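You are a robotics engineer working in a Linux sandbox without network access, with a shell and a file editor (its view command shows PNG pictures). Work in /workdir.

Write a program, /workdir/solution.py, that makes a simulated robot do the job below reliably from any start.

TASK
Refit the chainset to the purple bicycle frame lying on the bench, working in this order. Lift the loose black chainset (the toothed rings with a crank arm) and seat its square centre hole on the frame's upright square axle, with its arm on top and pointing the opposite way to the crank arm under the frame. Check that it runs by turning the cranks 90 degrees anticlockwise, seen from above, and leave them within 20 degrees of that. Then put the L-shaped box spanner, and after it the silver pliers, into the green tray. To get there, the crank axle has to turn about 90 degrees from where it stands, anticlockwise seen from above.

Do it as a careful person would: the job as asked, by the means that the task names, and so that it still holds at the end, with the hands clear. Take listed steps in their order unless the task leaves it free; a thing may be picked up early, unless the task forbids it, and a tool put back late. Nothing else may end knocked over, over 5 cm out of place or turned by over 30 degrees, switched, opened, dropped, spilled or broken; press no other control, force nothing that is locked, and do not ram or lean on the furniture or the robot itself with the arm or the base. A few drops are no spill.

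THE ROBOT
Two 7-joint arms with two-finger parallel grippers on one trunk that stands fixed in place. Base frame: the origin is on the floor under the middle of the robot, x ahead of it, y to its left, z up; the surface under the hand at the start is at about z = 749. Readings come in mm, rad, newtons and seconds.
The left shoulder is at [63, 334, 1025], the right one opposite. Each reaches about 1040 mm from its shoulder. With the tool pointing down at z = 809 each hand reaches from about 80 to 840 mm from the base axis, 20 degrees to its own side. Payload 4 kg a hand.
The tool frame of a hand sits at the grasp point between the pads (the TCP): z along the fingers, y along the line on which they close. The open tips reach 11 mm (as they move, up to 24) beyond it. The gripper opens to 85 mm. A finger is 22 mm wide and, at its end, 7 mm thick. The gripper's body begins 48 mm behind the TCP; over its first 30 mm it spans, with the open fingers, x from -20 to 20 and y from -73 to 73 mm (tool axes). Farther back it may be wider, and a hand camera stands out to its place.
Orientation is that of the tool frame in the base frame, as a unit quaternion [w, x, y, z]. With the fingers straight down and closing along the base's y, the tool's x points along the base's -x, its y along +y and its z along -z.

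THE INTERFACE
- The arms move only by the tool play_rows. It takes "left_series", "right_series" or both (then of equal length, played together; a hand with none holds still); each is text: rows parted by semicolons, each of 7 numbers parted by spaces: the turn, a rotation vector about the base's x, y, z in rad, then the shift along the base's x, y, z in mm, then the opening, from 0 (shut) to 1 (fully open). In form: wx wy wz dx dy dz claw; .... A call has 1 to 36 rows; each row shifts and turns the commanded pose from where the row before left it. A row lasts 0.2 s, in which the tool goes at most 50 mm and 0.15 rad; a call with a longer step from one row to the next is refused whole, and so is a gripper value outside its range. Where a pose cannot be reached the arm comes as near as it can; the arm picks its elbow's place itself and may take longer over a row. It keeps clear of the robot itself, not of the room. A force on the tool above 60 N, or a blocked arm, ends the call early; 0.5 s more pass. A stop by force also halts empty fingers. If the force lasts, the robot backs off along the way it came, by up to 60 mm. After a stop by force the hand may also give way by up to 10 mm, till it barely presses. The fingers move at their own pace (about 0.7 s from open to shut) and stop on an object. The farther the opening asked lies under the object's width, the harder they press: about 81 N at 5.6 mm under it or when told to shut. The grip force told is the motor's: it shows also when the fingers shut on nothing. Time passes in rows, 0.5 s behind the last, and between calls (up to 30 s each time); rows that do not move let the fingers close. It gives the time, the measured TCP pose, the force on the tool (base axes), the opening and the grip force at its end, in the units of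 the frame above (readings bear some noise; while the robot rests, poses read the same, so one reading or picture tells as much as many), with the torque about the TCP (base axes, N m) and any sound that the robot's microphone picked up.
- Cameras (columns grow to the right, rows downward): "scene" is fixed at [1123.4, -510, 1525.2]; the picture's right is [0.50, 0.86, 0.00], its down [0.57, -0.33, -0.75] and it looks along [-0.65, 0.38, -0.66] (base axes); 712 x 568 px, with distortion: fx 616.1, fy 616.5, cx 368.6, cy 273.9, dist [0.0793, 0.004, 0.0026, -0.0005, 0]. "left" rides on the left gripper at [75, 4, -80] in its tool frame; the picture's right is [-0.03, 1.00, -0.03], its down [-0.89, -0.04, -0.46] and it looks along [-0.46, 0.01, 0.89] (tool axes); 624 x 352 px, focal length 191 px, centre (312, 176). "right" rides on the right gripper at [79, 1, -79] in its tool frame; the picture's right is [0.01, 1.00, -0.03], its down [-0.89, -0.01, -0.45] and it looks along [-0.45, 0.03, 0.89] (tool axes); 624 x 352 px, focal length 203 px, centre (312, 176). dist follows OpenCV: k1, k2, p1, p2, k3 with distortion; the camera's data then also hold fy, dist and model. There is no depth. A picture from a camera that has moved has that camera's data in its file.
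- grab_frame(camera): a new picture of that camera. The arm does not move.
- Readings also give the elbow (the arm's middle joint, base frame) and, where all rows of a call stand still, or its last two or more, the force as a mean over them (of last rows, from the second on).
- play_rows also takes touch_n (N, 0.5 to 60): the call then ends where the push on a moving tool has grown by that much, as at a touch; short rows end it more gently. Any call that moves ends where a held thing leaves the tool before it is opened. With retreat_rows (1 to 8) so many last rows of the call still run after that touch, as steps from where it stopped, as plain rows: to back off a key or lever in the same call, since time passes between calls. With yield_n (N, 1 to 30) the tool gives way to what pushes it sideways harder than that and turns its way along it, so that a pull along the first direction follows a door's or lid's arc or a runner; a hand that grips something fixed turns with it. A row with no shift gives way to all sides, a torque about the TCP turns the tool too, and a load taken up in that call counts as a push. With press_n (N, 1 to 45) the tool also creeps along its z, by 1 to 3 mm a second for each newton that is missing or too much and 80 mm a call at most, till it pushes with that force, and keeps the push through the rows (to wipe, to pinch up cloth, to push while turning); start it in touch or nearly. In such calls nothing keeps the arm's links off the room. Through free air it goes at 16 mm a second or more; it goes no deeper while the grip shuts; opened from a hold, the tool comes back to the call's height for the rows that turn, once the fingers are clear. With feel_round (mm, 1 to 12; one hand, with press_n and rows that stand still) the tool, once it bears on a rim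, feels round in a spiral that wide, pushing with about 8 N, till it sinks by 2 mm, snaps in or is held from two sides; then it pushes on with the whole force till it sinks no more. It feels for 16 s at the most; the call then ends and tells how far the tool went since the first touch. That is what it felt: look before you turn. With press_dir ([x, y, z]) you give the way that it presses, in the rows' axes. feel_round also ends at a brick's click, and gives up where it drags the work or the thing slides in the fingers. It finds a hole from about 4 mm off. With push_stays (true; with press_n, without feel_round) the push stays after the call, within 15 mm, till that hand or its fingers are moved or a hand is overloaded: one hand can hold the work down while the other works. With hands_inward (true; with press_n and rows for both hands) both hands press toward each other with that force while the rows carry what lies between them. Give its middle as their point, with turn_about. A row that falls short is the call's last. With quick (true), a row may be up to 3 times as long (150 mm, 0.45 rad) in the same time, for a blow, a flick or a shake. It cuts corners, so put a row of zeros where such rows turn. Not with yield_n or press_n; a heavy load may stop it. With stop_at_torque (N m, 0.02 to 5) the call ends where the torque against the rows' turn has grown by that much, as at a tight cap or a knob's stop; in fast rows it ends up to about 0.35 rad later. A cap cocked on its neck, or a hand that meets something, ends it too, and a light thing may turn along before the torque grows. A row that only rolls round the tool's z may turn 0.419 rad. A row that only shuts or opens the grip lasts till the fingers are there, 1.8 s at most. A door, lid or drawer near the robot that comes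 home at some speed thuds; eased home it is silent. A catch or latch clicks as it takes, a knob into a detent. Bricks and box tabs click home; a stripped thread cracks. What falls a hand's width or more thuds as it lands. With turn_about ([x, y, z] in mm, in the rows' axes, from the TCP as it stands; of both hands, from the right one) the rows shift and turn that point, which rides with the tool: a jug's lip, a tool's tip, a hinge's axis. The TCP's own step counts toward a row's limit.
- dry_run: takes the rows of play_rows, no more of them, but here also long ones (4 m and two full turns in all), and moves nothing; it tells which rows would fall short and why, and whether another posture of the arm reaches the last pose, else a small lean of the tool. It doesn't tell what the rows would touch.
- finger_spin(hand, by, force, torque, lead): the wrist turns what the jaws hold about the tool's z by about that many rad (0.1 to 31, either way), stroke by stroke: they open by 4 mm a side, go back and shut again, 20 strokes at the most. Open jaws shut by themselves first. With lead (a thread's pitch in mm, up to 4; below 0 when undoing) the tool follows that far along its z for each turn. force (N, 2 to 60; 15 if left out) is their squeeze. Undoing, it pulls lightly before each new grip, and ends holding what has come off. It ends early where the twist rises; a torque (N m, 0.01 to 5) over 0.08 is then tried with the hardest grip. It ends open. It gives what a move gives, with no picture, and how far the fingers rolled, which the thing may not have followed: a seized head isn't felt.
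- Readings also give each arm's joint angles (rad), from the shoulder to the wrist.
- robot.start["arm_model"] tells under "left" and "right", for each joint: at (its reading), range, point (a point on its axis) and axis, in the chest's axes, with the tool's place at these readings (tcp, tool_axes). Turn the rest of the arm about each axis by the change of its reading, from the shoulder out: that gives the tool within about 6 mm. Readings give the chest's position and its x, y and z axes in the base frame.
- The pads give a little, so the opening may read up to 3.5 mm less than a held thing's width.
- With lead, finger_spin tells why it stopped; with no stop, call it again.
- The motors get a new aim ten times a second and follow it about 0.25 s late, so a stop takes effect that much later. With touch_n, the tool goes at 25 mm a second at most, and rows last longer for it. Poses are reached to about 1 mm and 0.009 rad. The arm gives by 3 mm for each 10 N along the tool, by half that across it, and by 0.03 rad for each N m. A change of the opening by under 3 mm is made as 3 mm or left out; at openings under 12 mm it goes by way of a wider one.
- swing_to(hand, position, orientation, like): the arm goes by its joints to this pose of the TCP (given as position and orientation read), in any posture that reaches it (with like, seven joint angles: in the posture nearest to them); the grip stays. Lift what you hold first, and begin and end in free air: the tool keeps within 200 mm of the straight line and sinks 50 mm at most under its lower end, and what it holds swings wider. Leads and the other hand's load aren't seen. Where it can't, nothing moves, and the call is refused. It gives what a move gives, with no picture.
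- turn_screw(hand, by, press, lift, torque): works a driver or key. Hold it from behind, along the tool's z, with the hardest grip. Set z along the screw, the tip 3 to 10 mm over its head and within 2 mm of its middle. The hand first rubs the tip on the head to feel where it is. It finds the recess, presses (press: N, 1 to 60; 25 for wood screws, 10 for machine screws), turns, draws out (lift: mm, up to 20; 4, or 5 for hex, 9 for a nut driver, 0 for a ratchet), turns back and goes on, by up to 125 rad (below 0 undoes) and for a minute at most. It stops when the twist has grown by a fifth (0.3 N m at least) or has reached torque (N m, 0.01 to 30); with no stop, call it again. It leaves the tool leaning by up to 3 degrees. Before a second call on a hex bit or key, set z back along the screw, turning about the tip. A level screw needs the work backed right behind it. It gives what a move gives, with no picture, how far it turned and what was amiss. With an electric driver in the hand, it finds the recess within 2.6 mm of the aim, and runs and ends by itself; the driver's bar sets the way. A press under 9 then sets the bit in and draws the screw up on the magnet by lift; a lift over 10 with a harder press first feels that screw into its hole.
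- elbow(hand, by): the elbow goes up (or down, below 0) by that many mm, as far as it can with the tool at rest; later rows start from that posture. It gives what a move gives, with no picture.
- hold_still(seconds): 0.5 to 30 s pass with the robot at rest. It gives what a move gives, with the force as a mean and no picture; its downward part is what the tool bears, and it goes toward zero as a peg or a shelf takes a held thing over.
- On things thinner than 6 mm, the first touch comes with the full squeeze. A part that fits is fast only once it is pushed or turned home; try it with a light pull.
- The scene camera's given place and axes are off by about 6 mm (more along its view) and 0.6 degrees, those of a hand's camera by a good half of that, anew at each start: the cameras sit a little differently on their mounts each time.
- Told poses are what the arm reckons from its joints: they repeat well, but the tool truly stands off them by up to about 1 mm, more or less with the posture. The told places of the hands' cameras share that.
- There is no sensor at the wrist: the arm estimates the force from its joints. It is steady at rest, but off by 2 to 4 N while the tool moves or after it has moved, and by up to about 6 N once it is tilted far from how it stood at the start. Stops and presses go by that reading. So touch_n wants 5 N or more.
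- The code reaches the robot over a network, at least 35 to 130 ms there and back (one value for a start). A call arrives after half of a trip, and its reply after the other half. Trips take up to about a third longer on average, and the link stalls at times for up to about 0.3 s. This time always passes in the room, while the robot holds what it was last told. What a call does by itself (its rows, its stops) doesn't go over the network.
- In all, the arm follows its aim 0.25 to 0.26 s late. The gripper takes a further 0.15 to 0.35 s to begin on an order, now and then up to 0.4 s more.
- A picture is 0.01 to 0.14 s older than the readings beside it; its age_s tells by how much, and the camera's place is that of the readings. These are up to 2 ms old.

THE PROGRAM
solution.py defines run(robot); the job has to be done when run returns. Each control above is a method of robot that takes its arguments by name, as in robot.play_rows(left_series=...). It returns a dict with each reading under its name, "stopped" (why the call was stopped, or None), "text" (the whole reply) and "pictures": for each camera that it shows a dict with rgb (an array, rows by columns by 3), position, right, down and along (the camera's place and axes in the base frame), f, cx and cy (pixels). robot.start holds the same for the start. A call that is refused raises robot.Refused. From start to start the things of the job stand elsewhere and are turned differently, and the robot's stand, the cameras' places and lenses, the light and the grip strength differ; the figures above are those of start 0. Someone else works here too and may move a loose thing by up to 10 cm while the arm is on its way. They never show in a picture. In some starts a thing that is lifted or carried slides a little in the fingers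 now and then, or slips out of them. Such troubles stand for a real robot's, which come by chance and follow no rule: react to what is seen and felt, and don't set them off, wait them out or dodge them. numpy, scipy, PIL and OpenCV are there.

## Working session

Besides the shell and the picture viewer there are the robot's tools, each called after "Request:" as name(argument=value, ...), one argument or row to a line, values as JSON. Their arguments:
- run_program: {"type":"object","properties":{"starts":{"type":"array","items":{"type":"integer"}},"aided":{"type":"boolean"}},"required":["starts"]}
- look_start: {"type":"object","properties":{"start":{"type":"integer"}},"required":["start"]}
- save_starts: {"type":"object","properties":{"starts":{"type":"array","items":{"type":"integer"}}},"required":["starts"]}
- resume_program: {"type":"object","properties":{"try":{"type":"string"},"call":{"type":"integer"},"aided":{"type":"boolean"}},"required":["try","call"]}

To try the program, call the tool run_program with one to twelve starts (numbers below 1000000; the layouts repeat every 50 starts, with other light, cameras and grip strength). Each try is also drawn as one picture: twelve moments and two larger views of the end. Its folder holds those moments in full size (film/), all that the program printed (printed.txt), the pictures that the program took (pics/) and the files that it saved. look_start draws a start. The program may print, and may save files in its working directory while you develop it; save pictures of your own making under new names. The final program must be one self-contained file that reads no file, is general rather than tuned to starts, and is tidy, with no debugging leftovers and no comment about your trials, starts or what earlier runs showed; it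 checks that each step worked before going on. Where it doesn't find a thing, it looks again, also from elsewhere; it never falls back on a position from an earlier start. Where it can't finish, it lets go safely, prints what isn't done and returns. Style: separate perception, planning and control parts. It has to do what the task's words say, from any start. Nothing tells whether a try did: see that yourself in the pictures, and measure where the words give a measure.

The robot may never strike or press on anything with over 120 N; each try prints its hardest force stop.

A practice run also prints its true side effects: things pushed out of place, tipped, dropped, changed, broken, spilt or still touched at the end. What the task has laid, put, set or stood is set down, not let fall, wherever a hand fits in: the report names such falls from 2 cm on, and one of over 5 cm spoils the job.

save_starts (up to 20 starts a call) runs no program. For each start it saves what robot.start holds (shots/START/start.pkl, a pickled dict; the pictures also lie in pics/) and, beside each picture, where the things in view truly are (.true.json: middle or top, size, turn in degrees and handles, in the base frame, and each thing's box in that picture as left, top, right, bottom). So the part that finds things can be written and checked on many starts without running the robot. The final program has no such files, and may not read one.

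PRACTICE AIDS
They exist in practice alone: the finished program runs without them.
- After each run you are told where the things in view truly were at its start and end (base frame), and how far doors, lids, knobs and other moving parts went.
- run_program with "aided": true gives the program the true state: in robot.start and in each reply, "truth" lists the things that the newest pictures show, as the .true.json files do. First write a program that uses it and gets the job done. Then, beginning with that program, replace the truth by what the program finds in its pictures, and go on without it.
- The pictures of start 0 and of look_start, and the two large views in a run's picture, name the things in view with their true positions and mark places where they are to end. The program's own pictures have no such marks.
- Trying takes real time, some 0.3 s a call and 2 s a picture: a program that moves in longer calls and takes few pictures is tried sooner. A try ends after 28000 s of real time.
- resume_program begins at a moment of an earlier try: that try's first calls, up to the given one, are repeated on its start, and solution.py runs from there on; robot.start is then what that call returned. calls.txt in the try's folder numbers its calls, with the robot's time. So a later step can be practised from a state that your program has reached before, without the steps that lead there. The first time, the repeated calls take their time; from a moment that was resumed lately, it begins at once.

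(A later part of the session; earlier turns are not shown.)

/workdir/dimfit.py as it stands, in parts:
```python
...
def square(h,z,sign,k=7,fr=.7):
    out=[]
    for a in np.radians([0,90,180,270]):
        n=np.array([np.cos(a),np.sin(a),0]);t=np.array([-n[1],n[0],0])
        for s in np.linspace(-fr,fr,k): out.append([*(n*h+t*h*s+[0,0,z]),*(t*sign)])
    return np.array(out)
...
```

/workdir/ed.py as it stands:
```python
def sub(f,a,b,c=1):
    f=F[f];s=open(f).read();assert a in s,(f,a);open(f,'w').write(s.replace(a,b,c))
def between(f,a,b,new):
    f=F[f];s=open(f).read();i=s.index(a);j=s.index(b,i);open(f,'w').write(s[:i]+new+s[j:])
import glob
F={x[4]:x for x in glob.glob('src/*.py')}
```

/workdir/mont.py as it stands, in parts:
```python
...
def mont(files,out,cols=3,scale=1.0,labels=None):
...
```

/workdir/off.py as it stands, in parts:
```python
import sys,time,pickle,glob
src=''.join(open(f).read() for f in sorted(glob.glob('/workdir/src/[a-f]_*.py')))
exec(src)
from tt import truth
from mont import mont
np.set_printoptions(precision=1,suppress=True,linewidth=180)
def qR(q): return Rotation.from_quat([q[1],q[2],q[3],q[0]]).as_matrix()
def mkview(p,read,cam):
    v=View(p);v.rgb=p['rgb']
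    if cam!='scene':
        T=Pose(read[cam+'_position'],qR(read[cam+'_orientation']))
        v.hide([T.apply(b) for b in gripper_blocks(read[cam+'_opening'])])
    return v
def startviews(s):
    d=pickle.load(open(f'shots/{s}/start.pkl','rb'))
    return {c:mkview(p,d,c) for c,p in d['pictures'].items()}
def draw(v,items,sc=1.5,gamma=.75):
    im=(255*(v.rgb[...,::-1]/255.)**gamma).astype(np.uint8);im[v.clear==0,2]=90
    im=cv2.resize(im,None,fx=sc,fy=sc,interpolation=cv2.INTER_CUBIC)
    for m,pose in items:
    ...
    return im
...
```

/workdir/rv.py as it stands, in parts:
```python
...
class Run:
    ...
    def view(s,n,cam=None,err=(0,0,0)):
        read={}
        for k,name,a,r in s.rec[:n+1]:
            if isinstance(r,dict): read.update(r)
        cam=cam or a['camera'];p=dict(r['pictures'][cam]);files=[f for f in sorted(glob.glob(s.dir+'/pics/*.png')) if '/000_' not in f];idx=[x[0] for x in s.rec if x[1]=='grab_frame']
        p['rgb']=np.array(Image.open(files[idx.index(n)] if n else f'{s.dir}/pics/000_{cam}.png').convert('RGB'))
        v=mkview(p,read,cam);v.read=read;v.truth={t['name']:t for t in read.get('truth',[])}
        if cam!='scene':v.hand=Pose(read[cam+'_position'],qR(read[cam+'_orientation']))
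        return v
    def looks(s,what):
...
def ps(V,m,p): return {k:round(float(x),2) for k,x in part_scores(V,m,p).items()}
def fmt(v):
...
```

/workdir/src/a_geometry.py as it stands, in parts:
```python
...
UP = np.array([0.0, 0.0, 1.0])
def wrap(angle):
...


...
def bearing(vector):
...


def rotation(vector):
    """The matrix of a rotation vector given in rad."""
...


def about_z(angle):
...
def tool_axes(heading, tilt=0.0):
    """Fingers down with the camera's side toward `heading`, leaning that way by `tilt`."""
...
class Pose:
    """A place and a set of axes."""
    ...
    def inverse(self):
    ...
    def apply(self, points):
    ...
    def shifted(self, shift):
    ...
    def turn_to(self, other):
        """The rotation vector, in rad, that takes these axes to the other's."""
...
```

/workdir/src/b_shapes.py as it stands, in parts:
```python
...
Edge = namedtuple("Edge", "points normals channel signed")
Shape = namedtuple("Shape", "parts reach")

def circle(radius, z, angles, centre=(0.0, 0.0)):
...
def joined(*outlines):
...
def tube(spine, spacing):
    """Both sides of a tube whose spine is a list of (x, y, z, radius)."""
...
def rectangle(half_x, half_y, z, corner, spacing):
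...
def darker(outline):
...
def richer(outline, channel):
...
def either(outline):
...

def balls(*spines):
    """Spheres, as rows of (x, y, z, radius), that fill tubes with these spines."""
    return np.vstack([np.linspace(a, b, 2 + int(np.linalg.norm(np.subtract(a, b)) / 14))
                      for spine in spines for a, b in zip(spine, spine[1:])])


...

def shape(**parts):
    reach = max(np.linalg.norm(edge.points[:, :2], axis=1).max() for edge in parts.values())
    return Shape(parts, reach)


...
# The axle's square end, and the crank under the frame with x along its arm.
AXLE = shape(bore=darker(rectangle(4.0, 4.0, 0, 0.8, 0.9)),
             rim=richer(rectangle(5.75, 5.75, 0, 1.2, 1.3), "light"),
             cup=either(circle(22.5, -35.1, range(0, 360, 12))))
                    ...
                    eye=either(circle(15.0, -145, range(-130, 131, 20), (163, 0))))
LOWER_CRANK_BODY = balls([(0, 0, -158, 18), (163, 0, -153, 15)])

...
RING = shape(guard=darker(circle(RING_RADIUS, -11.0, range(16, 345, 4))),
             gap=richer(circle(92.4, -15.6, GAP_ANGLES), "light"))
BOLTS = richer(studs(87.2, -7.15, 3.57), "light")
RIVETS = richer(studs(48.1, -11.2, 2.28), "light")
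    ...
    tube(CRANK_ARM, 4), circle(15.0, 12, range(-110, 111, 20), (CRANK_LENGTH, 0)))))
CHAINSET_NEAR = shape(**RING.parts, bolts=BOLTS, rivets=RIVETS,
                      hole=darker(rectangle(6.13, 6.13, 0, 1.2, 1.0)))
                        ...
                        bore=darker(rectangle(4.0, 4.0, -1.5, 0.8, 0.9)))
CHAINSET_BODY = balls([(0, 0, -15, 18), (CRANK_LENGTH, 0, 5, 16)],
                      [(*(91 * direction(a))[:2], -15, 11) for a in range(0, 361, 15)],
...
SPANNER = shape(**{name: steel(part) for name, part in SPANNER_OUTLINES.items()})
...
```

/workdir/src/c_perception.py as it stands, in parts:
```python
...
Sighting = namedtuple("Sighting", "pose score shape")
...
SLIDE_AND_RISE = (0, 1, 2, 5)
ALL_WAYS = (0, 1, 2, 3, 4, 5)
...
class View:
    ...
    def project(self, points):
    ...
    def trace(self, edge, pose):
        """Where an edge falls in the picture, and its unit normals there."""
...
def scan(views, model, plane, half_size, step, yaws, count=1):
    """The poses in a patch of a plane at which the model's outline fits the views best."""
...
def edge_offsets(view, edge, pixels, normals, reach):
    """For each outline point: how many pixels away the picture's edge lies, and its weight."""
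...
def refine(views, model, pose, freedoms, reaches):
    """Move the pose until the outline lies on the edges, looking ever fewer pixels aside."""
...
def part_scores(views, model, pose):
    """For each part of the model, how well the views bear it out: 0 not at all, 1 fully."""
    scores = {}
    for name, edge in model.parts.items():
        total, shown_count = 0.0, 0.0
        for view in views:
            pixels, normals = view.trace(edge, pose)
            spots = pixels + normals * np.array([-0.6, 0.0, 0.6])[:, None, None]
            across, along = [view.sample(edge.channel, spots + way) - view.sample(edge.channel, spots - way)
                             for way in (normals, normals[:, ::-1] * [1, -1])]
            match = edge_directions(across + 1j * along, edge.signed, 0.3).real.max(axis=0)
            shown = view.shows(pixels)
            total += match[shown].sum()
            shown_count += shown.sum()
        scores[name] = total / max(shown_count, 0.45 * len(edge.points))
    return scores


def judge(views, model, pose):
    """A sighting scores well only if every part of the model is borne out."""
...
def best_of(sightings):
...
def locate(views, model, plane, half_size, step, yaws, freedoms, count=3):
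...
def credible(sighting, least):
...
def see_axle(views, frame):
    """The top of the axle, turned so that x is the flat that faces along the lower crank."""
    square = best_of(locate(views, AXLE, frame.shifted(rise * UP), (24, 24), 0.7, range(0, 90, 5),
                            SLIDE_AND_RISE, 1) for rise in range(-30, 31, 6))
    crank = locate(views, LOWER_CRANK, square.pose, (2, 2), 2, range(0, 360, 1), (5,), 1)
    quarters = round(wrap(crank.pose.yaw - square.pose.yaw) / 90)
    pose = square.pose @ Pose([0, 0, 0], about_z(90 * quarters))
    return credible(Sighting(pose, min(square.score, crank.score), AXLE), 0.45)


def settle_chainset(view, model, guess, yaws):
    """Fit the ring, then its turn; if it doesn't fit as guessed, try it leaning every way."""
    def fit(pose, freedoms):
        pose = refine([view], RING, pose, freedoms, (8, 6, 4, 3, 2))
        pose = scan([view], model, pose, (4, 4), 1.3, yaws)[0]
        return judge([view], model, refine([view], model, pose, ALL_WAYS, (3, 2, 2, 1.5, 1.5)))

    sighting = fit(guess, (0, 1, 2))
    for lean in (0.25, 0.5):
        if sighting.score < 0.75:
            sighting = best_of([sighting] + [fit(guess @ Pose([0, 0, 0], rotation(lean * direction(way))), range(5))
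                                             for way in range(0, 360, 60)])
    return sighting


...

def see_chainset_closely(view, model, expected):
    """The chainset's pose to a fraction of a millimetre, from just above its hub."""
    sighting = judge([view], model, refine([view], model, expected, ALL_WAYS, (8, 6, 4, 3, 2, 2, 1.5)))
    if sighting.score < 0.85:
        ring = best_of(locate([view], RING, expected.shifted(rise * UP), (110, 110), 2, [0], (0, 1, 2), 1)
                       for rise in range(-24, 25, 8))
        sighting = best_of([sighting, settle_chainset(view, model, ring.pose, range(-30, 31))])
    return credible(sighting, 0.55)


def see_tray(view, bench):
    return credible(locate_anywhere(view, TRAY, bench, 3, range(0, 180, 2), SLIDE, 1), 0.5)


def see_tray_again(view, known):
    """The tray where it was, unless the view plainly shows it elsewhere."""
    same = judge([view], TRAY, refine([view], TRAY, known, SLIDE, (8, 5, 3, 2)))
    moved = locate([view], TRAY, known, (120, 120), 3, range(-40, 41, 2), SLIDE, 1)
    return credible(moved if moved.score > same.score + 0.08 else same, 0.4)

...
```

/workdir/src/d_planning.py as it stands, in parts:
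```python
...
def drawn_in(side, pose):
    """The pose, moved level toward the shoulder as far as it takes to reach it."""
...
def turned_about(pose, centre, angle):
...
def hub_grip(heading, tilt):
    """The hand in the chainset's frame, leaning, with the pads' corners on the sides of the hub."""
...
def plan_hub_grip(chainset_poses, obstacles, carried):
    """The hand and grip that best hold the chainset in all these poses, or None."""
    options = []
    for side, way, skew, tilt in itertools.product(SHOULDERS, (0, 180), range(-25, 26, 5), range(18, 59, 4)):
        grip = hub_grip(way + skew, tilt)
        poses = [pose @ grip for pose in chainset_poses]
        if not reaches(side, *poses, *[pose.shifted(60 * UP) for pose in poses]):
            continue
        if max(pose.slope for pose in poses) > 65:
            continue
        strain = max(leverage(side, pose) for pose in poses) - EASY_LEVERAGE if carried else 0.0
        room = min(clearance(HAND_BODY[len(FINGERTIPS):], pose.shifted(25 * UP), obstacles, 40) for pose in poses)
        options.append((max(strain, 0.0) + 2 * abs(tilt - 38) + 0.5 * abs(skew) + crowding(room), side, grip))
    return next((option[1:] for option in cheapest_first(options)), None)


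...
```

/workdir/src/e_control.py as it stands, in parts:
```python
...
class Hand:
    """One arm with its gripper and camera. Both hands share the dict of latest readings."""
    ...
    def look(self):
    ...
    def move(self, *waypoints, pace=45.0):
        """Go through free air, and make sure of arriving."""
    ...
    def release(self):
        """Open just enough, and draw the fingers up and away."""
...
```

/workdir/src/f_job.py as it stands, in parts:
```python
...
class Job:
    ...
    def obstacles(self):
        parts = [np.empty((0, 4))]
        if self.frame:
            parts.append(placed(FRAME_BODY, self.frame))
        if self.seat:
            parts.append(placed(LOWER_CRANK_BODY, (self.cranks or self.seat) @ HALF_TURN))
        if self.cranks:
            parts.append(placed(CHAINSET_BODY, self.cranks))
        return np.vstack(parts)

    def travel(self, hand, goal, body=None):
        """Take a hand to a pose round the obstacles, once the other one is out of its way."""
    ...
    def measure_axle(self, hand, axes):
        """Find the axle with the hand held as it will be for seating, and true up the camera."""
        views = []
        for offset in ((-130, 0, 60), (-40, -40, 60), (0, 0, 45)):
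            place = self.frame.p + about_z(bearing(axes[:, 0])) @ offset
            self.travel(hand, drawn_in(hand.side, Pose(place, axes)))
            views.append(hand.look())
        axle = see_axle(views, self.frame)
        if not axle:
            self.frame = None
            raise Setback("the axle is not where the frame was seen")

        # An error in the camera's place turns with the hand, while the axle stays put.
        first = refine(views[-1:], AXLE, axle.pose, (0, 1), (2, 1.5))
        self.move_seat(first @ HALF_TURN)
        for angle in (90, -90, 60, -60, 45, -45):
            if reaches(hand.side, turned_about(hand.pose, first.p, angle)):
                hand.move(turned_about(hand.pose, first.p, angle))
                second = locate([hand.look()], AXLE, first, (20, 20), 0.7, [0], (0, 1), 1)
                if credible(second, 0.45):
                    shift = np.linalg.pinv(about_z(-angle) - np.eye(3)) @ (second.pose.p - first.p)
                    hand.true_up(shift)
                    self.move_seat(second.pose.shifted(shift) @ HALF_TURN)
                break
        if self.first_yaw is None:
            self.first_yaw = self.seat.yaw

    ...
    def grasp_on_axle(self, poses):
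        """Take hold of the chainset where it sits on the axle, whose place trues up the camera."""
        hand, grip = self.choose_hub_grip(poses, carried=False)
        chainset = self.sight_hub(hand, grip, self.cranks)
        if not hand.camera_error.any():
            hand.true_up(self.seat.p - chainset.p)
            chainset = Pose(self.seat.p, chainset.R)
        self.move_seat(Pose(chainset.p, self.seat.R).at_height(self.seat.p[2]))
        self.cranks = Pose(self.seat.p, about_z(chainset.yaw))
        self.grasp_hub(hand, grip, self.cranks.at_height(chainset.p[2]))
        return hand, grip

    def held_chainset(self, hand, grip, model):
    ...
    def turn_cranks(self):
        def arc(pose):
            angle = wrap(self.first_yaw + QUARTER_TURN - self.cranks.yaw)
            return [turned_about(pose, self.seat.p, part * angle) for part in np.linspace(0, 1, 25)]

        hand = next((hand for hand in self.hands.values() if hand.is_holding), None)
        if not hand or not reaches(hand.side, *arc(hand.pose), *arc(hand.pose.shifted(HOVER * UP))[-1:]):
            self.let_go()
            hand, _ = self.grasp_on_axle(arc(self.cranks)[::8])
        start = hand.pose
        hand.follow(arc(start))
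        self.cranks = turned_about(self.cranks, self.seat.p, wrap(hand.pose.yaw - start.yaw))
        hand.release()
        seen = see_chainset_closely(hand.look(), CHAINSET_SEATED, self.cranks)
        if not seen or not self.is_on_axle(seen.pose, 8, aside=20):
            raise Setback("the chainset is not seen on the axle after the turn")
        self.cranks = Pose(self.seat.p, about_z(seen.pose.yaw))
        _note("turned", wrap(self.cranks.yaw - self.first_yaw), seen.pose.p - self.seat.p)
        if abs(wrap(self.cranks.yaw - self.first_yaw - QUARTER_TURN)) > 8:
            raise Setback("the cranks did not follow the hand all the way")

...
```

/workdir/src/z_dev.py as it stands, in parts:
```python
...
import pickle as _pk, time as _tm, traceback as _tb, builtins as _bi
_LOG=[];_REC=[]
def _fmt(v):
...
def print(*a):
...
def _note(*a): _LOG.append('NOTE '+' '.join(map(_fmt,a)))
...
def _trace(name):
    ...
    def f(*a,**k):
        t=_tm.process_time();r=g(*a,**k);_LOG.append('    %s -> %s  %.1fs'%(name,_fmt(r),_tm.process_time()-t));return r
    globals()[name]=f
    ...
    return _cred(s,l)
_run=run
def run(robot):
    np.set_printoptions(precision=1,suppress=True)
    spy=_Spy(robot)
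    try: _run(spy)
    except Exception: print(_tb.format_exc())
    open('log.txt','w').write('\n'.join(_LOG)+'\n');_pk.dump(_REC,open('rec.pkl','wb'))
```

```bash
cd /workdir && python - <<'E'
from rv import *
ims=[]
for st,k,ex in((29,19,Pose([672,-146,831],about_z(70))),(29,92,None),(3,30,None),(3,35,None)):
    R=Run(11,st);k=min((x[0] for x in R.looks('see_chainset_closely')),key=lambda x:abs(x-k));v=R.view(k)
    ex=ex or v.hand@hub_grip(-25,58).inverse()
    ring=best_of(locate([v], RING, ex.shifted(rise * UP), (20, 20), 2, [0], (0, 1, 2), 1) for rise in range(-12, 13, 4))
    p=refine([v],CHAINSET_NEAR,ring.pose,(0,1,2,5),(8,6,4,3));p=refine([v],CHAINSET_NEAR,p,ALL_WAYS,(4,3,2,2));print(fmt(ex),fmt(p),ps([v],CHAINSET_NEAR,p))
    for z,c in((18,170),(0,0)):
        g=np.stack(np.meshgrid(np.arange(c-22,c+22,.1),np.arange(-22,22,.1),[z]),-1)[:,:,0];u=v.project(p.apply(g)).astype(np.float32)
        im=cv2.remap((255*(v.rgb[...,::-1]/255.)**.5).astype(np.uint8),u[...,0],u[...,1],cv2.INTER_CUBIC)
        if z:
            for r in(70,90,150):cv2.circle(im,(220,220),r,(0,255,255),1)
        else: cv2.rectangle(im,(159,159),(281,281),(0,255,255));cv2.circle(im,(220,220),180,(0,255,255),1)
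        ims.append(im)
mont(ims[::2]+ims[1::2],'v/b.png',4)
E
```

```text
(672.0 -146.0 831.0 y70.0 t0.0) (672.4 -145.3 831.1 y69.8 t0.2) {'guard': 0.64, 'gap': 0.59, 'bolts': 0.55, 'rivets': 0.99, 'hole': 0.92}
(729.0 138.0 1005.8 y90.7 t0.1) (722.5 128.3 990.5 y90.6 t0.9) {'guard': 0.63, 'gap': 0.46, 'bolts': 0.4, 'rivets': 0.0, 'hole': 0.09}
(739.6 98.0 971.2 y89.9 t0.1) (731.8 96.5 967.5 y87.8 t1.4) {'guard': 0.64, 'gap': 0.61, 'bolts': 0.32, 'rivets': 0.37, 'hole': 0.39}
(739.8 98.2 932.9 y89.8 t0.8) (737.4 95.2 936.2 y90.5 t0.1) {'guard': 0.89, 'gap': 0.93, 'bolts': 0.88, 'rivets': 0.92, 'hole': -0.04}
```

View /workdir/v/b.png

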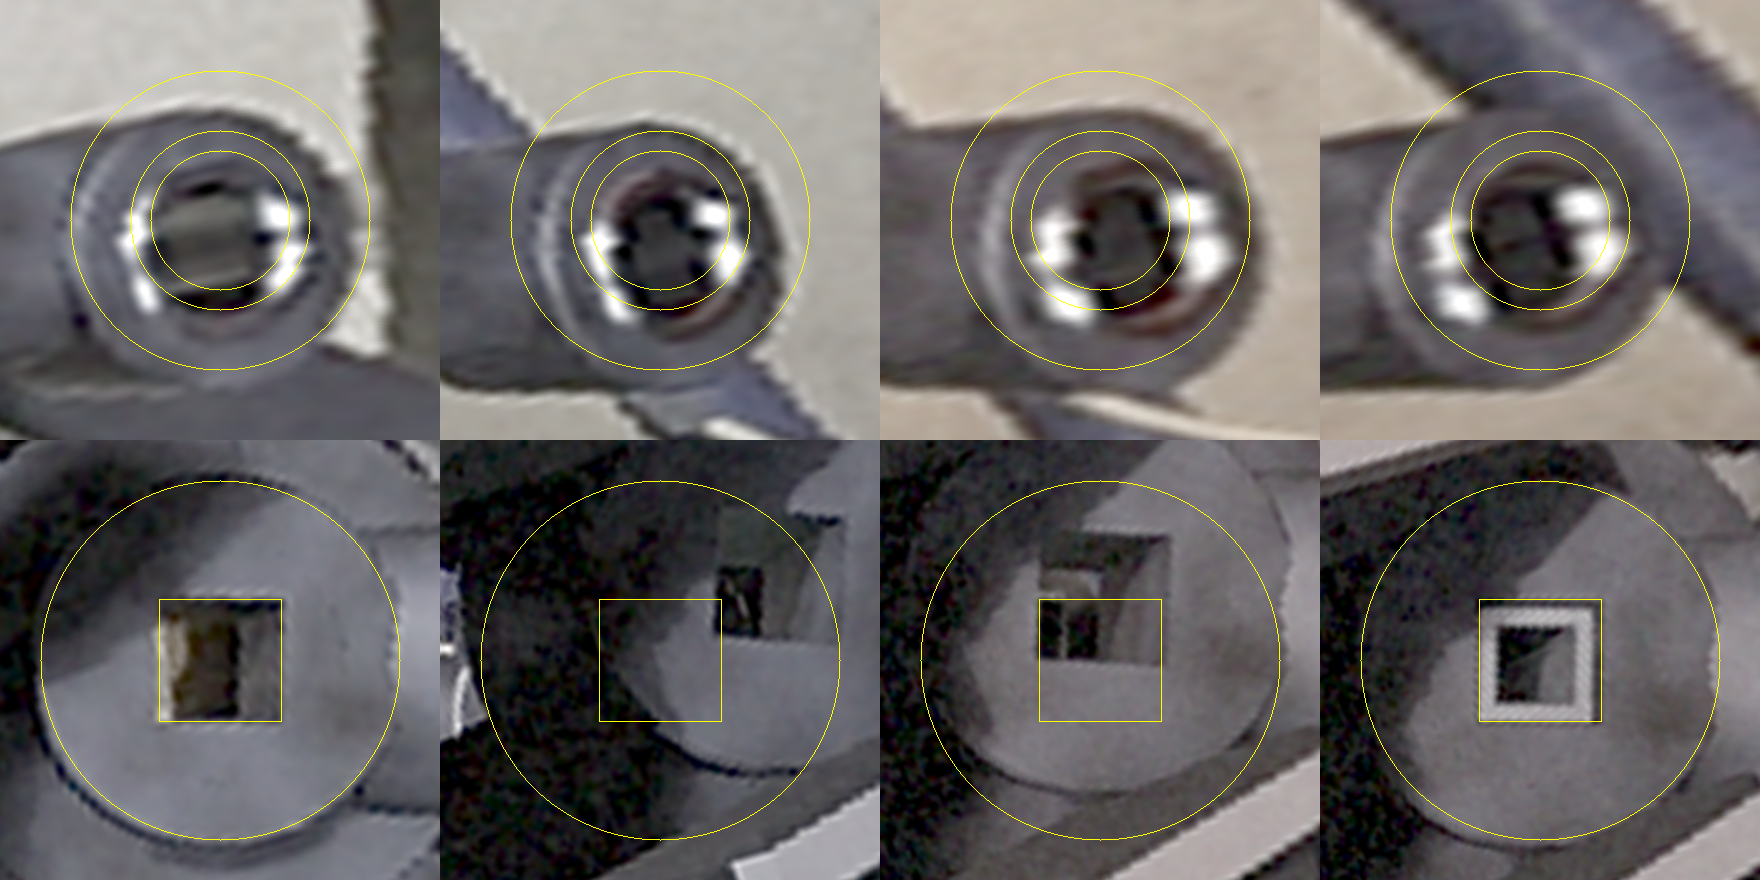

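```bash
cd /workdir && cat > t8.py <<'E'
from rv import *
def track(v,model,ex,half=8):
    out=[]
    for rise in range(-12,13,4):
        for p in scan([v],model,ex.shifted(rise*UP),(half,half),0.8,np.arange(-6,6.1,1),1):
            out.append(judge([v],model,refine([v],model,p,ALL_WAYS,(3,2,2,1.5,1.5))))
    return best_of(out)
if __name__=='__main__':
  ims=[]
  for n,st,k,ex in((11,29,19,Pose([672,-146,831],about_z(70))),(11,29,92,None),(11,3,30,None),(11,3,28,None),(10,1,25,Pose([701.6,182.5,1007.8],about_z(91))),(11,3,41,Pose([736.3,99.5,944],about_z(91)))):
    R=Run(n,st);k=min((x[0] for x in R.looks('see_chainset_closely')),key=lambda x:abs(x-k));v=R.view(k)
    ex=ex or v.hand@hub_grip(-25,58).inverse();t=time.time()
    p=track(v,CHAINSET_NEAR,ex).pose;print(fmt(ex),fmt(p),ps([v],CHAINSET_NEAR,p),time.time()-t)
    g=np.stack(np.meshgrid(np.arange(-105,105,.34),np.arange(-105,105,.34),[-10]),-1)[:,:,0];u=v.project(p.apply(g)).astype(np.float32)
    im=cv2.remap((255*(v.rgb[...,::-1]/255.)**.5).astype(np.uint8),u[...,0],u[...,1],cv2.INTER_CUBIC)
    ims.append(im)
  mont(ims,'v/b.png',3)
E
python t8.py
```

```text
(672.0 -146.0 831.0 y70.0 t0.0) (672.4 -145.4 831.1 y69.8 t0.2) {'guard': 0.64, 'gap': 0.59, 'bolts': 0.55, 'rivets': 0.99, 'hole': 0.91} 0.871514081954956
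(729.0 138.0 1005.8 y90.7 t0.1) (727.5 135.9 1006.3 y85.9 t1.8) {'guard': 0.34, 'gap': 0.45, 'bolts': 0.33, 'rivets': 0.34, 'hole': 0.65} 0.8392322063446045
(739.6 98.0 971.2 y89.9 t0.1) (737.1 94.7 974.2 y89.8 t0.2) {'guard': 0.55, 'gap': 0.93, 'bolts': 0.91, 'rivets': 0.96, 'hole': 0.96} 0.8879685401916504
(739.6 98.4 980.3 y89.4 t0.2) (737.0 95.3 983.1 y89.4 t0.1) {'guard': 0.38, 'gap': 0.87, 'bolts': 0.9, 'rivets': 0.96, 'hole': 0.92} 0.8418385982513428
(701.6 182.5 1007.8 y91.0 t0.0) (703.0 178.6 1004.9 y91.3 t0.4) {'guard': 0.56, 'gap': 0.99, 'bolts': 0.96, 'rivets': 1.0, 'hole': 0.8} 0.8111867904663086
(736.3 99.5 944.0 y91.0 t0.0) (733.7 97.2 944.0 y90.6 t3.1) {'guard': 0.83, 'gap': 0.92, 'bolts': 0.87, 'rivets': 0.58, 'hole': 0.37} 0.8504970073699951
```

View /workdir/v/b.png

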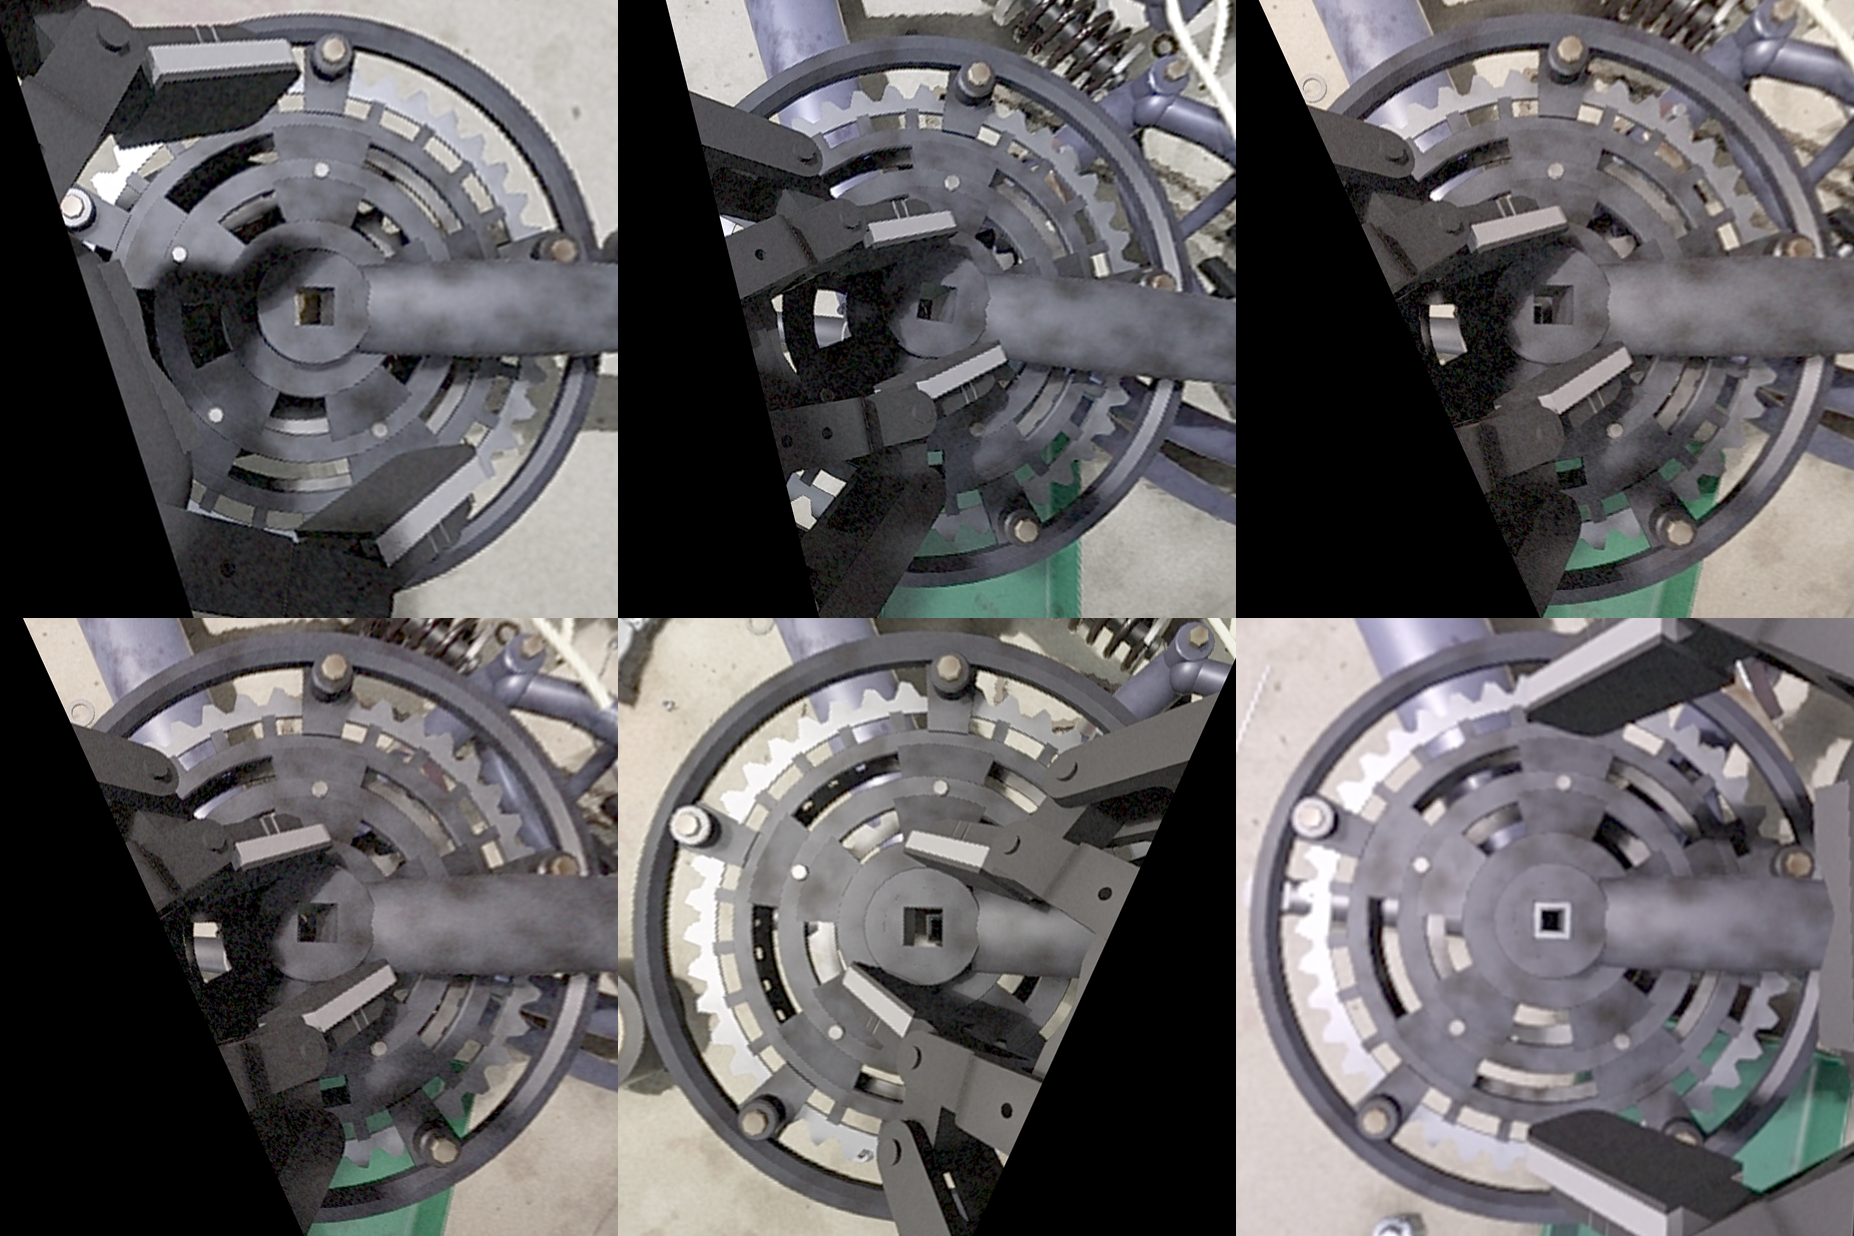

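```bash
cd /workdir && cat > t8.py <<'E'
from rv import *
R=Run(11,29);v=R.view(92);ex=v.hand@hub_grip(-25,58).inverse()
out=[];t=time.time()
for pitch in range(-6,25,3):
  for rise in range(-12,13,4):
    e=Pose(ex.p+rise*UP,rotation(-np.radians(pitch)*v.hand.R[:,1])@ex.R)
    for p in scan([v],CHAINSET_NEAR,e,(10,10),1.2,np.arange(-6,6.1,1.5),1):
        out.append((judge([v],CHAINSET_NEAR,refine([v],CHAINSET_NEAR,p,ALL_WAYS,(3,2,2,1.5,1.5))),pitch,rise))
print(time.time()-t,fmt(ex))
for s,a,b in sorted(out,key=lambda o:-o[0].score)[:12]:print(fmt(s),a,b,ps([v],CHAINSET_NEAR,s.pose),np.degrees(v.hand.R.T@ex.turn_to(s.pose)))
p=sorted(out,key=lambda o:-o[0].score)[0][0].pose
for v,p in((v,p),(Run(11,3).view(28),Pose([737.0,95.3,983.1],about_z(89.4))),(Run(10,1).view(25),Pose([703.0,178.6,1004.9],about_z(91.3)))):
  p=refine([v],CHAINSET_NEAR,p,ALL_WAYS,(3,2,2,1.5))
  for n in('guard','gap'):
    e=CHAINSET_NEAR.parts[n];px,nn=v.trace(e,p);o,w=edge_offsets(v,e,px,nn,3);print(n,o[w>.8])
for k,name,a,r in R.rec[86:93]:print(k,r['right_torque'],r['right_grasp_force'])
for k,name,a,r in Run(11,3).rec[22:27]:print(k,r['right_torque'],r['right_grasp_force'])
E
python t8.py
```

```text
8.119630098342896 (729.0 138.0 1005.8 y90.7 t0.1)
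(729.6 138.8 996.8 y93.4 t4.0) s=0.50 3 -12 {'guard': 0.5, 'gap': 0.85, 'bolts': 0.92, 'rivets': 0.29, 'hole': 0.69} [ 2.3 -4.  -1.1]
(729.6 138.8 996.8 y93.4 t4.0) s=0.50 6 -8 {'guard': 0.5, 'gap': 0.85, 'bolts': 0.92, 'rivets': 0.29, 'hole': 0.69} [ 2.3 -4.  -1.1]
(729.7 146.9 991.9 y96.5 t10.4) s=0.49 12 -12 {'guard': 0.64, 'gap': 0.6, 'bolts': 0.51, 'rivets': 0.42, 'hole': 0.5} [  4.7 -10.4  -2.7]
(729.6 138.8 997.0 y93.1 t9.1) s=0.47 9 -8 {'guard': 0.54, 'gap': 0.47, 'bolts': 0.52, 'rivets': 0.39, 'hole': 0.72} [ 2.1 -9.1 -0.4]
(730.2 145.5 992.7 y86.7 t5.2) s=0.44 6 -12 {'guard': 0.59, 'gap': 0.46, 'bolts': 0.47, 'rivets': 0.36, 'hole': 0.59} [-3.8 -5.2  1.7]
(729.5 144.7 994.2 y96.4 t0.5) s=0.41 0 -12 {'guard': 0.3, 'gap': 0.55, 'bolts': 0.72, 'rivets': 0.41, 'hole': 0.47} [ 4.5 -0.4 -3.5]
(718.5 147.9 1013.1 y92.8 t0.9) s=0.40 0 8 {'guard': 0.36, 'gap': 0.32, 'bolts': 0.51, 'rivets': 0.59, 'hole': 0.53} [ 1.6  0.8 -1.5]
(730.1 136.7 995.2 y92.6 t7.4) s=0.40 9 -12 {'guard': 0.62, 'gap': 0.53, 'bolts': 0.64, 'rivets': 0.26, 'hole': 0.41} [ 1.9 -7.4 -0.1]
(734.1 133.6 1003.5 y93.9 t2.8) s=0.39 3 -4 {'guard': 0.55, 'gap': 0.61, 'bolts': 0.71, 'rivets': 0.23, 'hole': 0.39} [ 3.4 -2.4 -0.6]
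(729.5 129.4 1001.6 y90.0 t3.2) s=0.38 -3 -4 {'guard': 0.57, 'gap': 0.34, 'bolts': 0.72, 'rivets': 0.28, 'hole': 0.35} [-0.2  3.   1.1]
(728.4 136.6 1004.1 y89.3 t1.2) s=0.37 0 -4 {'guard': 0.28, 'gap': 0.44, 'bolts': 0.41, 'rivets': 0.41, 'hole': 0.64} [-0.8 -0.9  1.3]
(729.9 139.2 995.3 y94.4 t2.2) s=0.36 -3 -12 {'guard': 0.22, 'gap': 0.53, 'bolts': 0.4, 'rivets': 0.42, 'hole': 0.71} [ 3.5  1.9 -1.3]
guard [ 0.4  0.1  0.  -0.1 -0.2 -0.2  0.3  0.1  0.1  0.1  0.1 -0.1 -0.2 -0.1  0.1  0.2  0.1  0.   0.1 -0.2  0.1 -0.1 -0.1  0.2  0.2  1.5  2.9  0.2 -0.1 -0.   0.5  0.4  0.7]
gap [-0.9  0.1  0.  -0.1  0.2  0.5  0.1  0.2  0.3  0.4 -0.  -0.1  0.1  0.3  0.2  0.4  0.1 -0.1 -0.2 -0.1  0.3  0.3  0.2  0.3  0.1  0.2  0.2  0.4 -0.1  0.2 -0.1]
guard [ 2.6  0.3  0.5 -0.1 -0.1 -0.  -0.1 -0.1 -0.2 -0.  -0.2 -0.   0.1  0.1 -0.2  0.1  0.   0.1 -0.  -0.2  0.1 -2.6  0.2  0.2  0.3  2.3 -0.1 -0.  -0.1  2.2  0.3  1.  -1.2]
gap [-0.1 -0.1 -0.4 -0.2 -0.2 -0.2  0.2  0.3  0.3  0.4 -0.1 -0.   0.2  0.3  0.1  0.3 -0.  -0.1 -0.1 -0.2  0.   0.1  0.   0.2 -0.  -0.   0.2 -0.1  0.5  0.2  0.3  0.2]
guard [-0.   0.1 -0.   0.2 -0.1  0.  -0.  -0.3 -0.2 -0.2 -0.3 -0.3  0.4  2.3  1.1  2.6 -0.  -0.2 -0.3 -0.1 -0.3 -0.2 -0.3 -0.3  0.  -0.1 -0.2  0.  -0.2 -0.   0.  -0.3 -0.3  0.  -0.
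  0.  -0.2  2.2  0.2 -0.2 -0.1  0.  -0.   0.4]
gap [-0.  -0.1 -0.1 -0.1 -0.2 -0.2 -0.3 -0.2 -0.3 -0.   0.2  0.7  1.7  0.5 -0.1 -0.2 -0.2 -0.3 -0.2 -0.5 -0.1 -0.4 -0.2 -0.4 -0.2 -0.2 -0.3 -0.2 -0.3 -0.1 -0.4 -0.1 -0.   0.1  0.1
  0.3 -0.2 -0.2 -0.1 -0.   0.  -0.1  0.3  0.5]
86 [-0.23, 0.23, 0.01] 0.1
87 [-0.07, 0.25, 0.19] 0.0
88 [0.2, 0.25, 0.32] 0.1
89 [0.18, 0.04, -0.02] 83.3
90 [-0.15, 0.22, 0.07] 83.7
91 [-0.13, 0.09, -0.02] 84.1Traceback (most recent call last):
  File "/workdir/t8.py", line 16, in <module>
    for k,name,a,r in R.rec[86:93]:print(k,r['right_torque'],r['right_grasp_force'])
                                           ~^^^^^^^^^^^^^^^^
KeyError: 'right_torque'
```

```bash
cd /workdir && python - <<'E'
from ed import *
sub('b','Shape = namedtuple("Shape", "parts reach")','''# A shape's parts are edges; one of which less than `least_shown` is in view counts as partly missing.
Shape = namedtuple("Shape", "parts reach least_shown")''')
sub('b','def shape(**parts):','def shape(least_shown=0.45, **parts):')
sub('b','Shape(parts, reach)','Shape(parts, reach, least_shown)')
sub('c','0.45 * len(edge.points)','model.least_shown * len(edge.points)')
sub('b','def balls(','''def together(*edges):
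    return Edge(*joined(*[edge[:2] for edge in edges]), *edges[0][2:])


def balls(''')
between('b','AXLE = shape(','LOWER_CRANK_BODY','''AXLE = shape(end=together(darker(rectangle(4.0, 4.0, 0, 0.8, 0.9)), richer(rectangle(5.75, 5.75, 0, 1.2, 1.3), "light")),
             cup=either(circle(22.5, -35.1, range(0, 360, 12))))
LOWER_CRANK = shape(arm=darker(joined(tube([(60, 0, -151, 13), (146, 0, -149, 10.5)], 5),
                                      circle(15.0, -145, range(-130, 131, 20), (163, 0)))))
''')
between('b','CHAINSET_NEAR =','CHAINSET_BODY','''CLOSE_PARTS = {"ring": together(*RING.parts.values()), "studs": together(BOLTS, RIVETS)}
CHAINSET_NEAR = shape(0.25, **CLOSE_PARTS, hole=either(rectangle(6.13, 6.13, 0, 1.2, 1.0)))
CHAINSET_SEATED = shape(0.25, **CLOSE_PARTS, bore=darker(rectangle(4.0, 4.0, -1.5, 0.8, 0.9)))
''')
between('c','    crank = locate(views, LOWER','def settle_chainset','''    crank = locate(views, LOWER_CRANK, square.pose, (2, 2), 2,
                   [flat + aside for flat in range(0, 360, 90) for aside in range(-8, 9)], (5,), 1)
    quarters = round(wrap(crank.pose.yaw - square.pose.yaw) / 90)
    pose = square.pose @ Pose([0, 0, 0], about_z(90 * quarters))
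    return credible(crank, 0.3) and credible(Sighting(pose, square.score, AXLE), 0.5)


''')
between('c','def see_chainset_closely','def see_tray(','''def see_chainset_closely(view, model, expected):
    """The chainset's pose to a fraction of a millimetre, from just above its hub.

    If it isn't just where expected, it is sought higher and lower, and dipping as it may in the jaws.
    """
    def fit(pose):
        return judge([view], model, refine([view], model, pose, ALL_WAYS, (4, 3, 2, 2, 1.5, 1.5)))

    sighting = fit(expected)
    guesses = [(rise, 0) for rise in range(-24, 25, 3)] + list(itertools.product((0, -3, -6), (-3, 3, 6, 9, 12, 16)))
    for rise, dip in sorted(guesses, key=lambda guess: abs(guess[0]) + abs(guess[1])):
        if sighting.score > 0.8:
            break
        guess = Pose(expected.p + rise * UP, rotation(-np.radians(dip) * view.axes[0]) @ expected.R)
        sighting = best_of([sighting, fit(scan([view], model, guess, (24, 24), 1.2, np.arange(-9, 10, 1.5))[0])])
    return credible(sighting, 0.55)


''')
sub('d','range(-25, 26, 5), range(18, 59, 4)','range(-30, 31, 5), range(18, 47, 4)')
sub('d','2 * abs(tilt - 38)','2 * abs(tilt - 34)')
between('f','        views = []\n','        axle = see_axle','''        heading, views = bearing(axes[:, 0]), []
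        for offset in ((-130, 0, 60), (-40, -40, 60), (0, 0, 50)):
            self.travel(hand, drawn_in(hand.side, Pose(self.frame.p + about_z(heading) @ offset, axes)))
            views.append(hand.look())
''')
sub('f','''                hand.move(turned_about(hand.pose, first.p, angle))
                second = locate([hand.look()], AXLE, first, (20, 20), 0.7, [0], (0, 1), 1)
''','''                upright = drawn_in(hand.side, Pose(first.p + 80 * UP, tool_axes(heading + angle / 2, 25)))
                hand.move(upright, turned_about(hand.pose, first.p, angle))
                second = locate([hand.look()], AXLE, first, (20, 20), 0.7, [0], (0, 1), 1)
                _note("second", angle, second)
''')
sub('f','''HALF_TURN)
                break''','''HALF_TURN)
                hand.move(upright)
                break''')
sub('f','''        self.cranks = Pose(self.seat.p, about_z(chainset.yaw))

    def fit_chainset''','''        self.cranks = Pose(self.seat.p, about_z(chainset.yaw))
        hand.release()

    def fit_chainset''')
between('f','        hand = next((hand for hand','        start = hand.pose\n','''        hand, _ = self.grasp_on_axle(arc(self.cranks)[::8])
''')
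# dev: record camera error with each look
sub('z','_run=run\n','''_look=Hand.look
def _lk(s):
    v=_look(s);_REC[-1][2]['err']=(s.pose.R@s.camera_error).tolist();return v
Hand.look=_lk
_run=run
''')
sub('z',"t=_tm.process_time();r=g(*a,**k);","t=_tm.process_time();r=g(*a,**k);_ARGS.append((len(_REC)-1,name,[(x.p,x.R) if isinstance(x,Pose) else x.name if isinstance(x,Tool) else list(x.parts) if isinstance(x,Shape) else x if isinstance(x,float) else None for x in a]));")
sub('z','_LOG=[];_REC=[]','_LOG=[];_REC=[];_ARGS=[]')
sub('z',"_pk.dump(_REC,open('rec.pkl','wb'))","_pk.dump(_REC,open('rec.pkl','wb'));_pk.dump(_ARGS,open('args.pkl','wb'))")
s=open('rv.py').read().replace("v=mkview(p,read,cam);","p['position']=np.array(p['position'])+a.get('err',0);v=mkview(p,read,cam);");open('rv.py','w').write(s)
E
cat > t8.py <<'E'
from rv import *
for n,st in((11,29),(11,3),(11,1),(10,1)):
    R=Run(n,st)
    for k,l in R.looks('see_chainset_closely'):
        v=R.view(k);side=R.rec[k][2]['camera'];op=v.read[side+'_opening']
        g=hub_grip(-25,58) if side=='right' else hub_grip(180,38) if st==3 else hub_grip(-155,46)
        ex=v.hand@g.inverse()
        if op>60: ex=ex.shifted(-(90 if abs(ex.yaw)>150 else 45)*UP)
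        m=CHAINSET_SEATED if 900<ex.p[2]<960 else CHAINSET_NEAR
        if st==29 and op<60: ex=ex.shifted(-6.7*UP)
        t=time.time();s=see_chainset_closely(v,m,ex);print(st,k,l[27:70],fmt(s),s and ps([v],m,s.pose),'%.1f'%(time.time()-t))
E
python t8.py
```

```text
29 18  None  2.5s (672.4 -145.4 831.1 y69.8 t0.2) s=0.91 {'ring': 0.99, 'studs': 0.99, 'hole': 0.86} 0.6
29 56  None  2.5s (672.4 -145.7 831.1 y69.8 t0.2) s=0.93 {'ring': 0.99, 'studs': 0.99, 'hole': 0.9} 0.6
29 70  None  2.5s (672.5 -145.6 831.3 y69.8 t0.1) s=0.93 {'ring': 0.99, 'studs': 0.99, 'hole': 0.89} 0.6
29 84  (671.9 -146.3 831.2 y69.8 t0.2) s=0.56  2. (672.3 -145.4 831.3 y69.8 t0.2) s=0.93 {'ring': 0.99, 'studs': 0.99, 'hole': 0.89} 0.6
29 92  None  2.6s (729.7 138.6 996.8 y93.4 t4.0) s=0.71 {'ring': 0.65, 'studs': 0.79, 'hole': 0.82} 3.3
3 18  (684.4 -190.2 825.5 y79.7 t0.1) s=0.63  2. (681.8 -193.1 825.5 y79.8 t0.1) s=0.91 {'ring': 0.96, 'studs': 0.99, 'hole': 0.87} 0.2
3 26  (739.2 97.9 990.0 y89.9 t0.1) s=0.77  0.6s (737.2 94.6 993.1 y89.9 t0.1) s=0.81 {'ring': 0.73, 'studs': 0.92, 'hole': 0.92} 0.1
3 28  (739.0 98.5 980.0 y89.5 t0.1) s=0.64  2.5s (737.0 95.3 983.1 y89.5 t0.1) s=0.73 {'ring': 0.59, 'studs': 0.93, 'hole': 0.93} 3.3
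3 30  (739.1 98.0 971.2 y89.8 t0.2) s=0.74  2.5s (737.1 94.7 974.2 y89.8 t0.2) s=0.80 {'ring': 0.71, 'studs': 0.93, 'hole': 0.93} 3.2
3 35  (739.2 98.5 933.1 y90.4 t0.1) s=0.91  0.1s (737.1 95.2 936.2 y90.4 t0.1) s=0.93 {'ring': 0.91, 'studs': 0.93, 'bore': 1.0} 0.1
3 41  (736.3 99.5 944.0 y90.7 t0.6) s=0.90  0.6s (736.2 100.2 936.7 y91.0 t4.8) s=0.81 {'ring': 0.76, 'studs': 0.78, 'bore': 1.0} 0.3
3 51  (738.2 98.5 930.7 y-178.1 t0.6) s=0.77  0. (737.0 95.3 943.1 y-178.1 t0.6) s=0.85 {'ring': 0.76, 'studs': 0.99, 'bore': 0.98} 0.7
1 17  (641.8 -103.5 834.6 y90.4 t0.5) s=0.84  0. (643.1 -107.1 834.7 y90.4 t0.5) s=0.98 {'ring': 1.0, 'studs': 0.97, 'hole': 0.99} 0.1
1 25  (702.7 181.8 1006.2 y90.8 t0.2) s=0.74  2. (704.0 178.2 1003.3 y90.8 t0.2) s=0.82 {'ring': 0.74, 'studs': 0.98, 'hole': 0.9} 0.1
1 27  (701.8 182.0 995.8 y91.3 t0.2) s=0.79  0.6 (703.2 178.5 992.9 y91.3 t0.2) s=0.86 {'ring': 0.78, 'studs': 0.98, 'hole': 0.99} 0.2
1 29  (703.2 182.2 987.1 y91.2 t0.1) s=0.81  0.6 (704.6 178.6 984.2 y91.2 t0.1) s=0.88 {'ring': 0.81, 'studs': 0.98, 'hole': 0.99} 0.2
1 34  (702.4 181.9 948.2 y90.8 t0.5) s=0.88  0.1 (703.8 178.3 945.3 y90.8 t0.5) s=0.92 {'ring': 0.88, 'studs': 0.97, 'bore': 1.0} 0.1
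1 39  (703.1 181.6 948.3 y-178.2 t0.2) s=0.76  0 (706.5 183.1 945.4 y-178.2 t0.2) s=0.83 {'ring': 0.73, 'studs': 0.93, 'bore': 1.0} 0.1
1 17  (641.9 -103.2 834.6 y90.3 t0.6) s=0.85  0. (643.3 -107.1 834.6 y90.3 t0.6) s=0.99 {'ring': 1.0, 'studs': 0.98, 'hole': 1.0} 0.1
1 25  (701.6 182.5 1007.8 y91.3 t0.4) s=0.73  2. (703.0 178.6 1004.9 y91.3 t0.4) s=0.83 {'ring': 0.75, 'studs': 0.98, 'hole': 0.93} 0.2
1 27  (702.0 181.3 998.4 y90.8 t0.3) s=0.77  0.5 (703.4 177.4 995.6 y90.8 t0.3) s=0.85 {'ring': 0.77, 'studs': 0.97, 'hole': 0.97} 0.1
1 29  (702.3 182.0 989.7 y91.3 t0.4) s=0.82  0.5 (703.7 178.2 986.8 y91.3 t0.4) s=0.88 {'ring': 0.82, 'studs': 0.98, 'hole': 0.99} 0.1
1 34  (702.4 182.1 948.2 y90.5 t0.6) s=0.86  0.1 (703.8 178.3 945.4 y90.5 t0.6) s=0.91 {'ring': 0.86, 'studs': 0.98, 'bore': 1.0} 0.1
1 39  (702.6 181.2 948.0 y-177.5 t0.2) s=0.76  0 (706.4 182.8 945.1 y-177.6 t0.2) s=0.84 {'ring': 0.73, 'studs': 0.98, 'bore': 0.99} 0.1
```

```bash
cd /workdir && python - <<'E'
from ed import *
sub('c','        if sighting.score > 0.8:\n','        if part_scores([view], model, sighting.pose)["studs"] > 0.9:\n')
E
cat > t9.py <<'E'
from rv import *
ims=[]
for n,st,k,ex in((11,3,56,Pose([388.4,-218,741.7],about_z(-93))),(11,3,69,Pose([496,205,744.7],about_z(-167.5))),(11,1,44,Pose([359,-141,757.6],about_z(-91.5))),(11,1,57,Pose([405,-108,757.6],about_z(-91.5)))):
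    v=Run(n,st).view(k);s=locate([v],SPANNER,ex,(30,30),2,range(-9,10,3),SLIDE_AND_RISE,2);print(fmt(s),ps([v],SPANNER,s.pose))
    g=np.stack(np.meshgrid(np.arange(-105,125,.25),np.arange(-25,62,.25),[15]),-1)[:,:,0];u=v.project(s.pose.apply(g)).astype(np.float32)
    for src in ((255*(v.rgb[...,::-1]/255.)**.8).astype(np.uint8),cv2.cvtColor(np.clip(v.channels['cool']*60+160,0,255).astype(np.uint8),cv2.COLOR_GRAY2BGR)):
        im=cv2.remap(src,u[...,0],u[...,1],cv2.INTER_CUBIC)
        for e in SPANNER.parts.values():
            for p in e.points:cv2.circle(im,(int((p[0]+105)*4),int((p[1]+25)*4)),1,(0,255,255),-1)
        ims.append(im)
mont(ims,'v/b.png',2)
E
python t9.py
```

```text
(388.2 -214.1 751.6 y-92.7 t0.0) s=0.65 {'shaft': 0.64, 'socket': 0.84, 'bend': 0.53, 'leg': 0.9}
(500.8 207.7 759.2 y-166.7 t0.0) s=0.65 {'shaft': 0.74, 'socket': 0.54, 'bend': 0.75, 'leg': 0.87}
(358.7 -143.0 756.0 y-91.3 t0.0) s=0.60 {'shaft': 0.67, 'socket': 0.49, 'bend': 0.62, 'leg': 0.91}
(405.0 -109.7 756.4 y-91.3 t0.0) s=0.60 {'shaft': 0.7, 'socket': 0.48, 'bend': 0.63, 'leg': 0.92}
```

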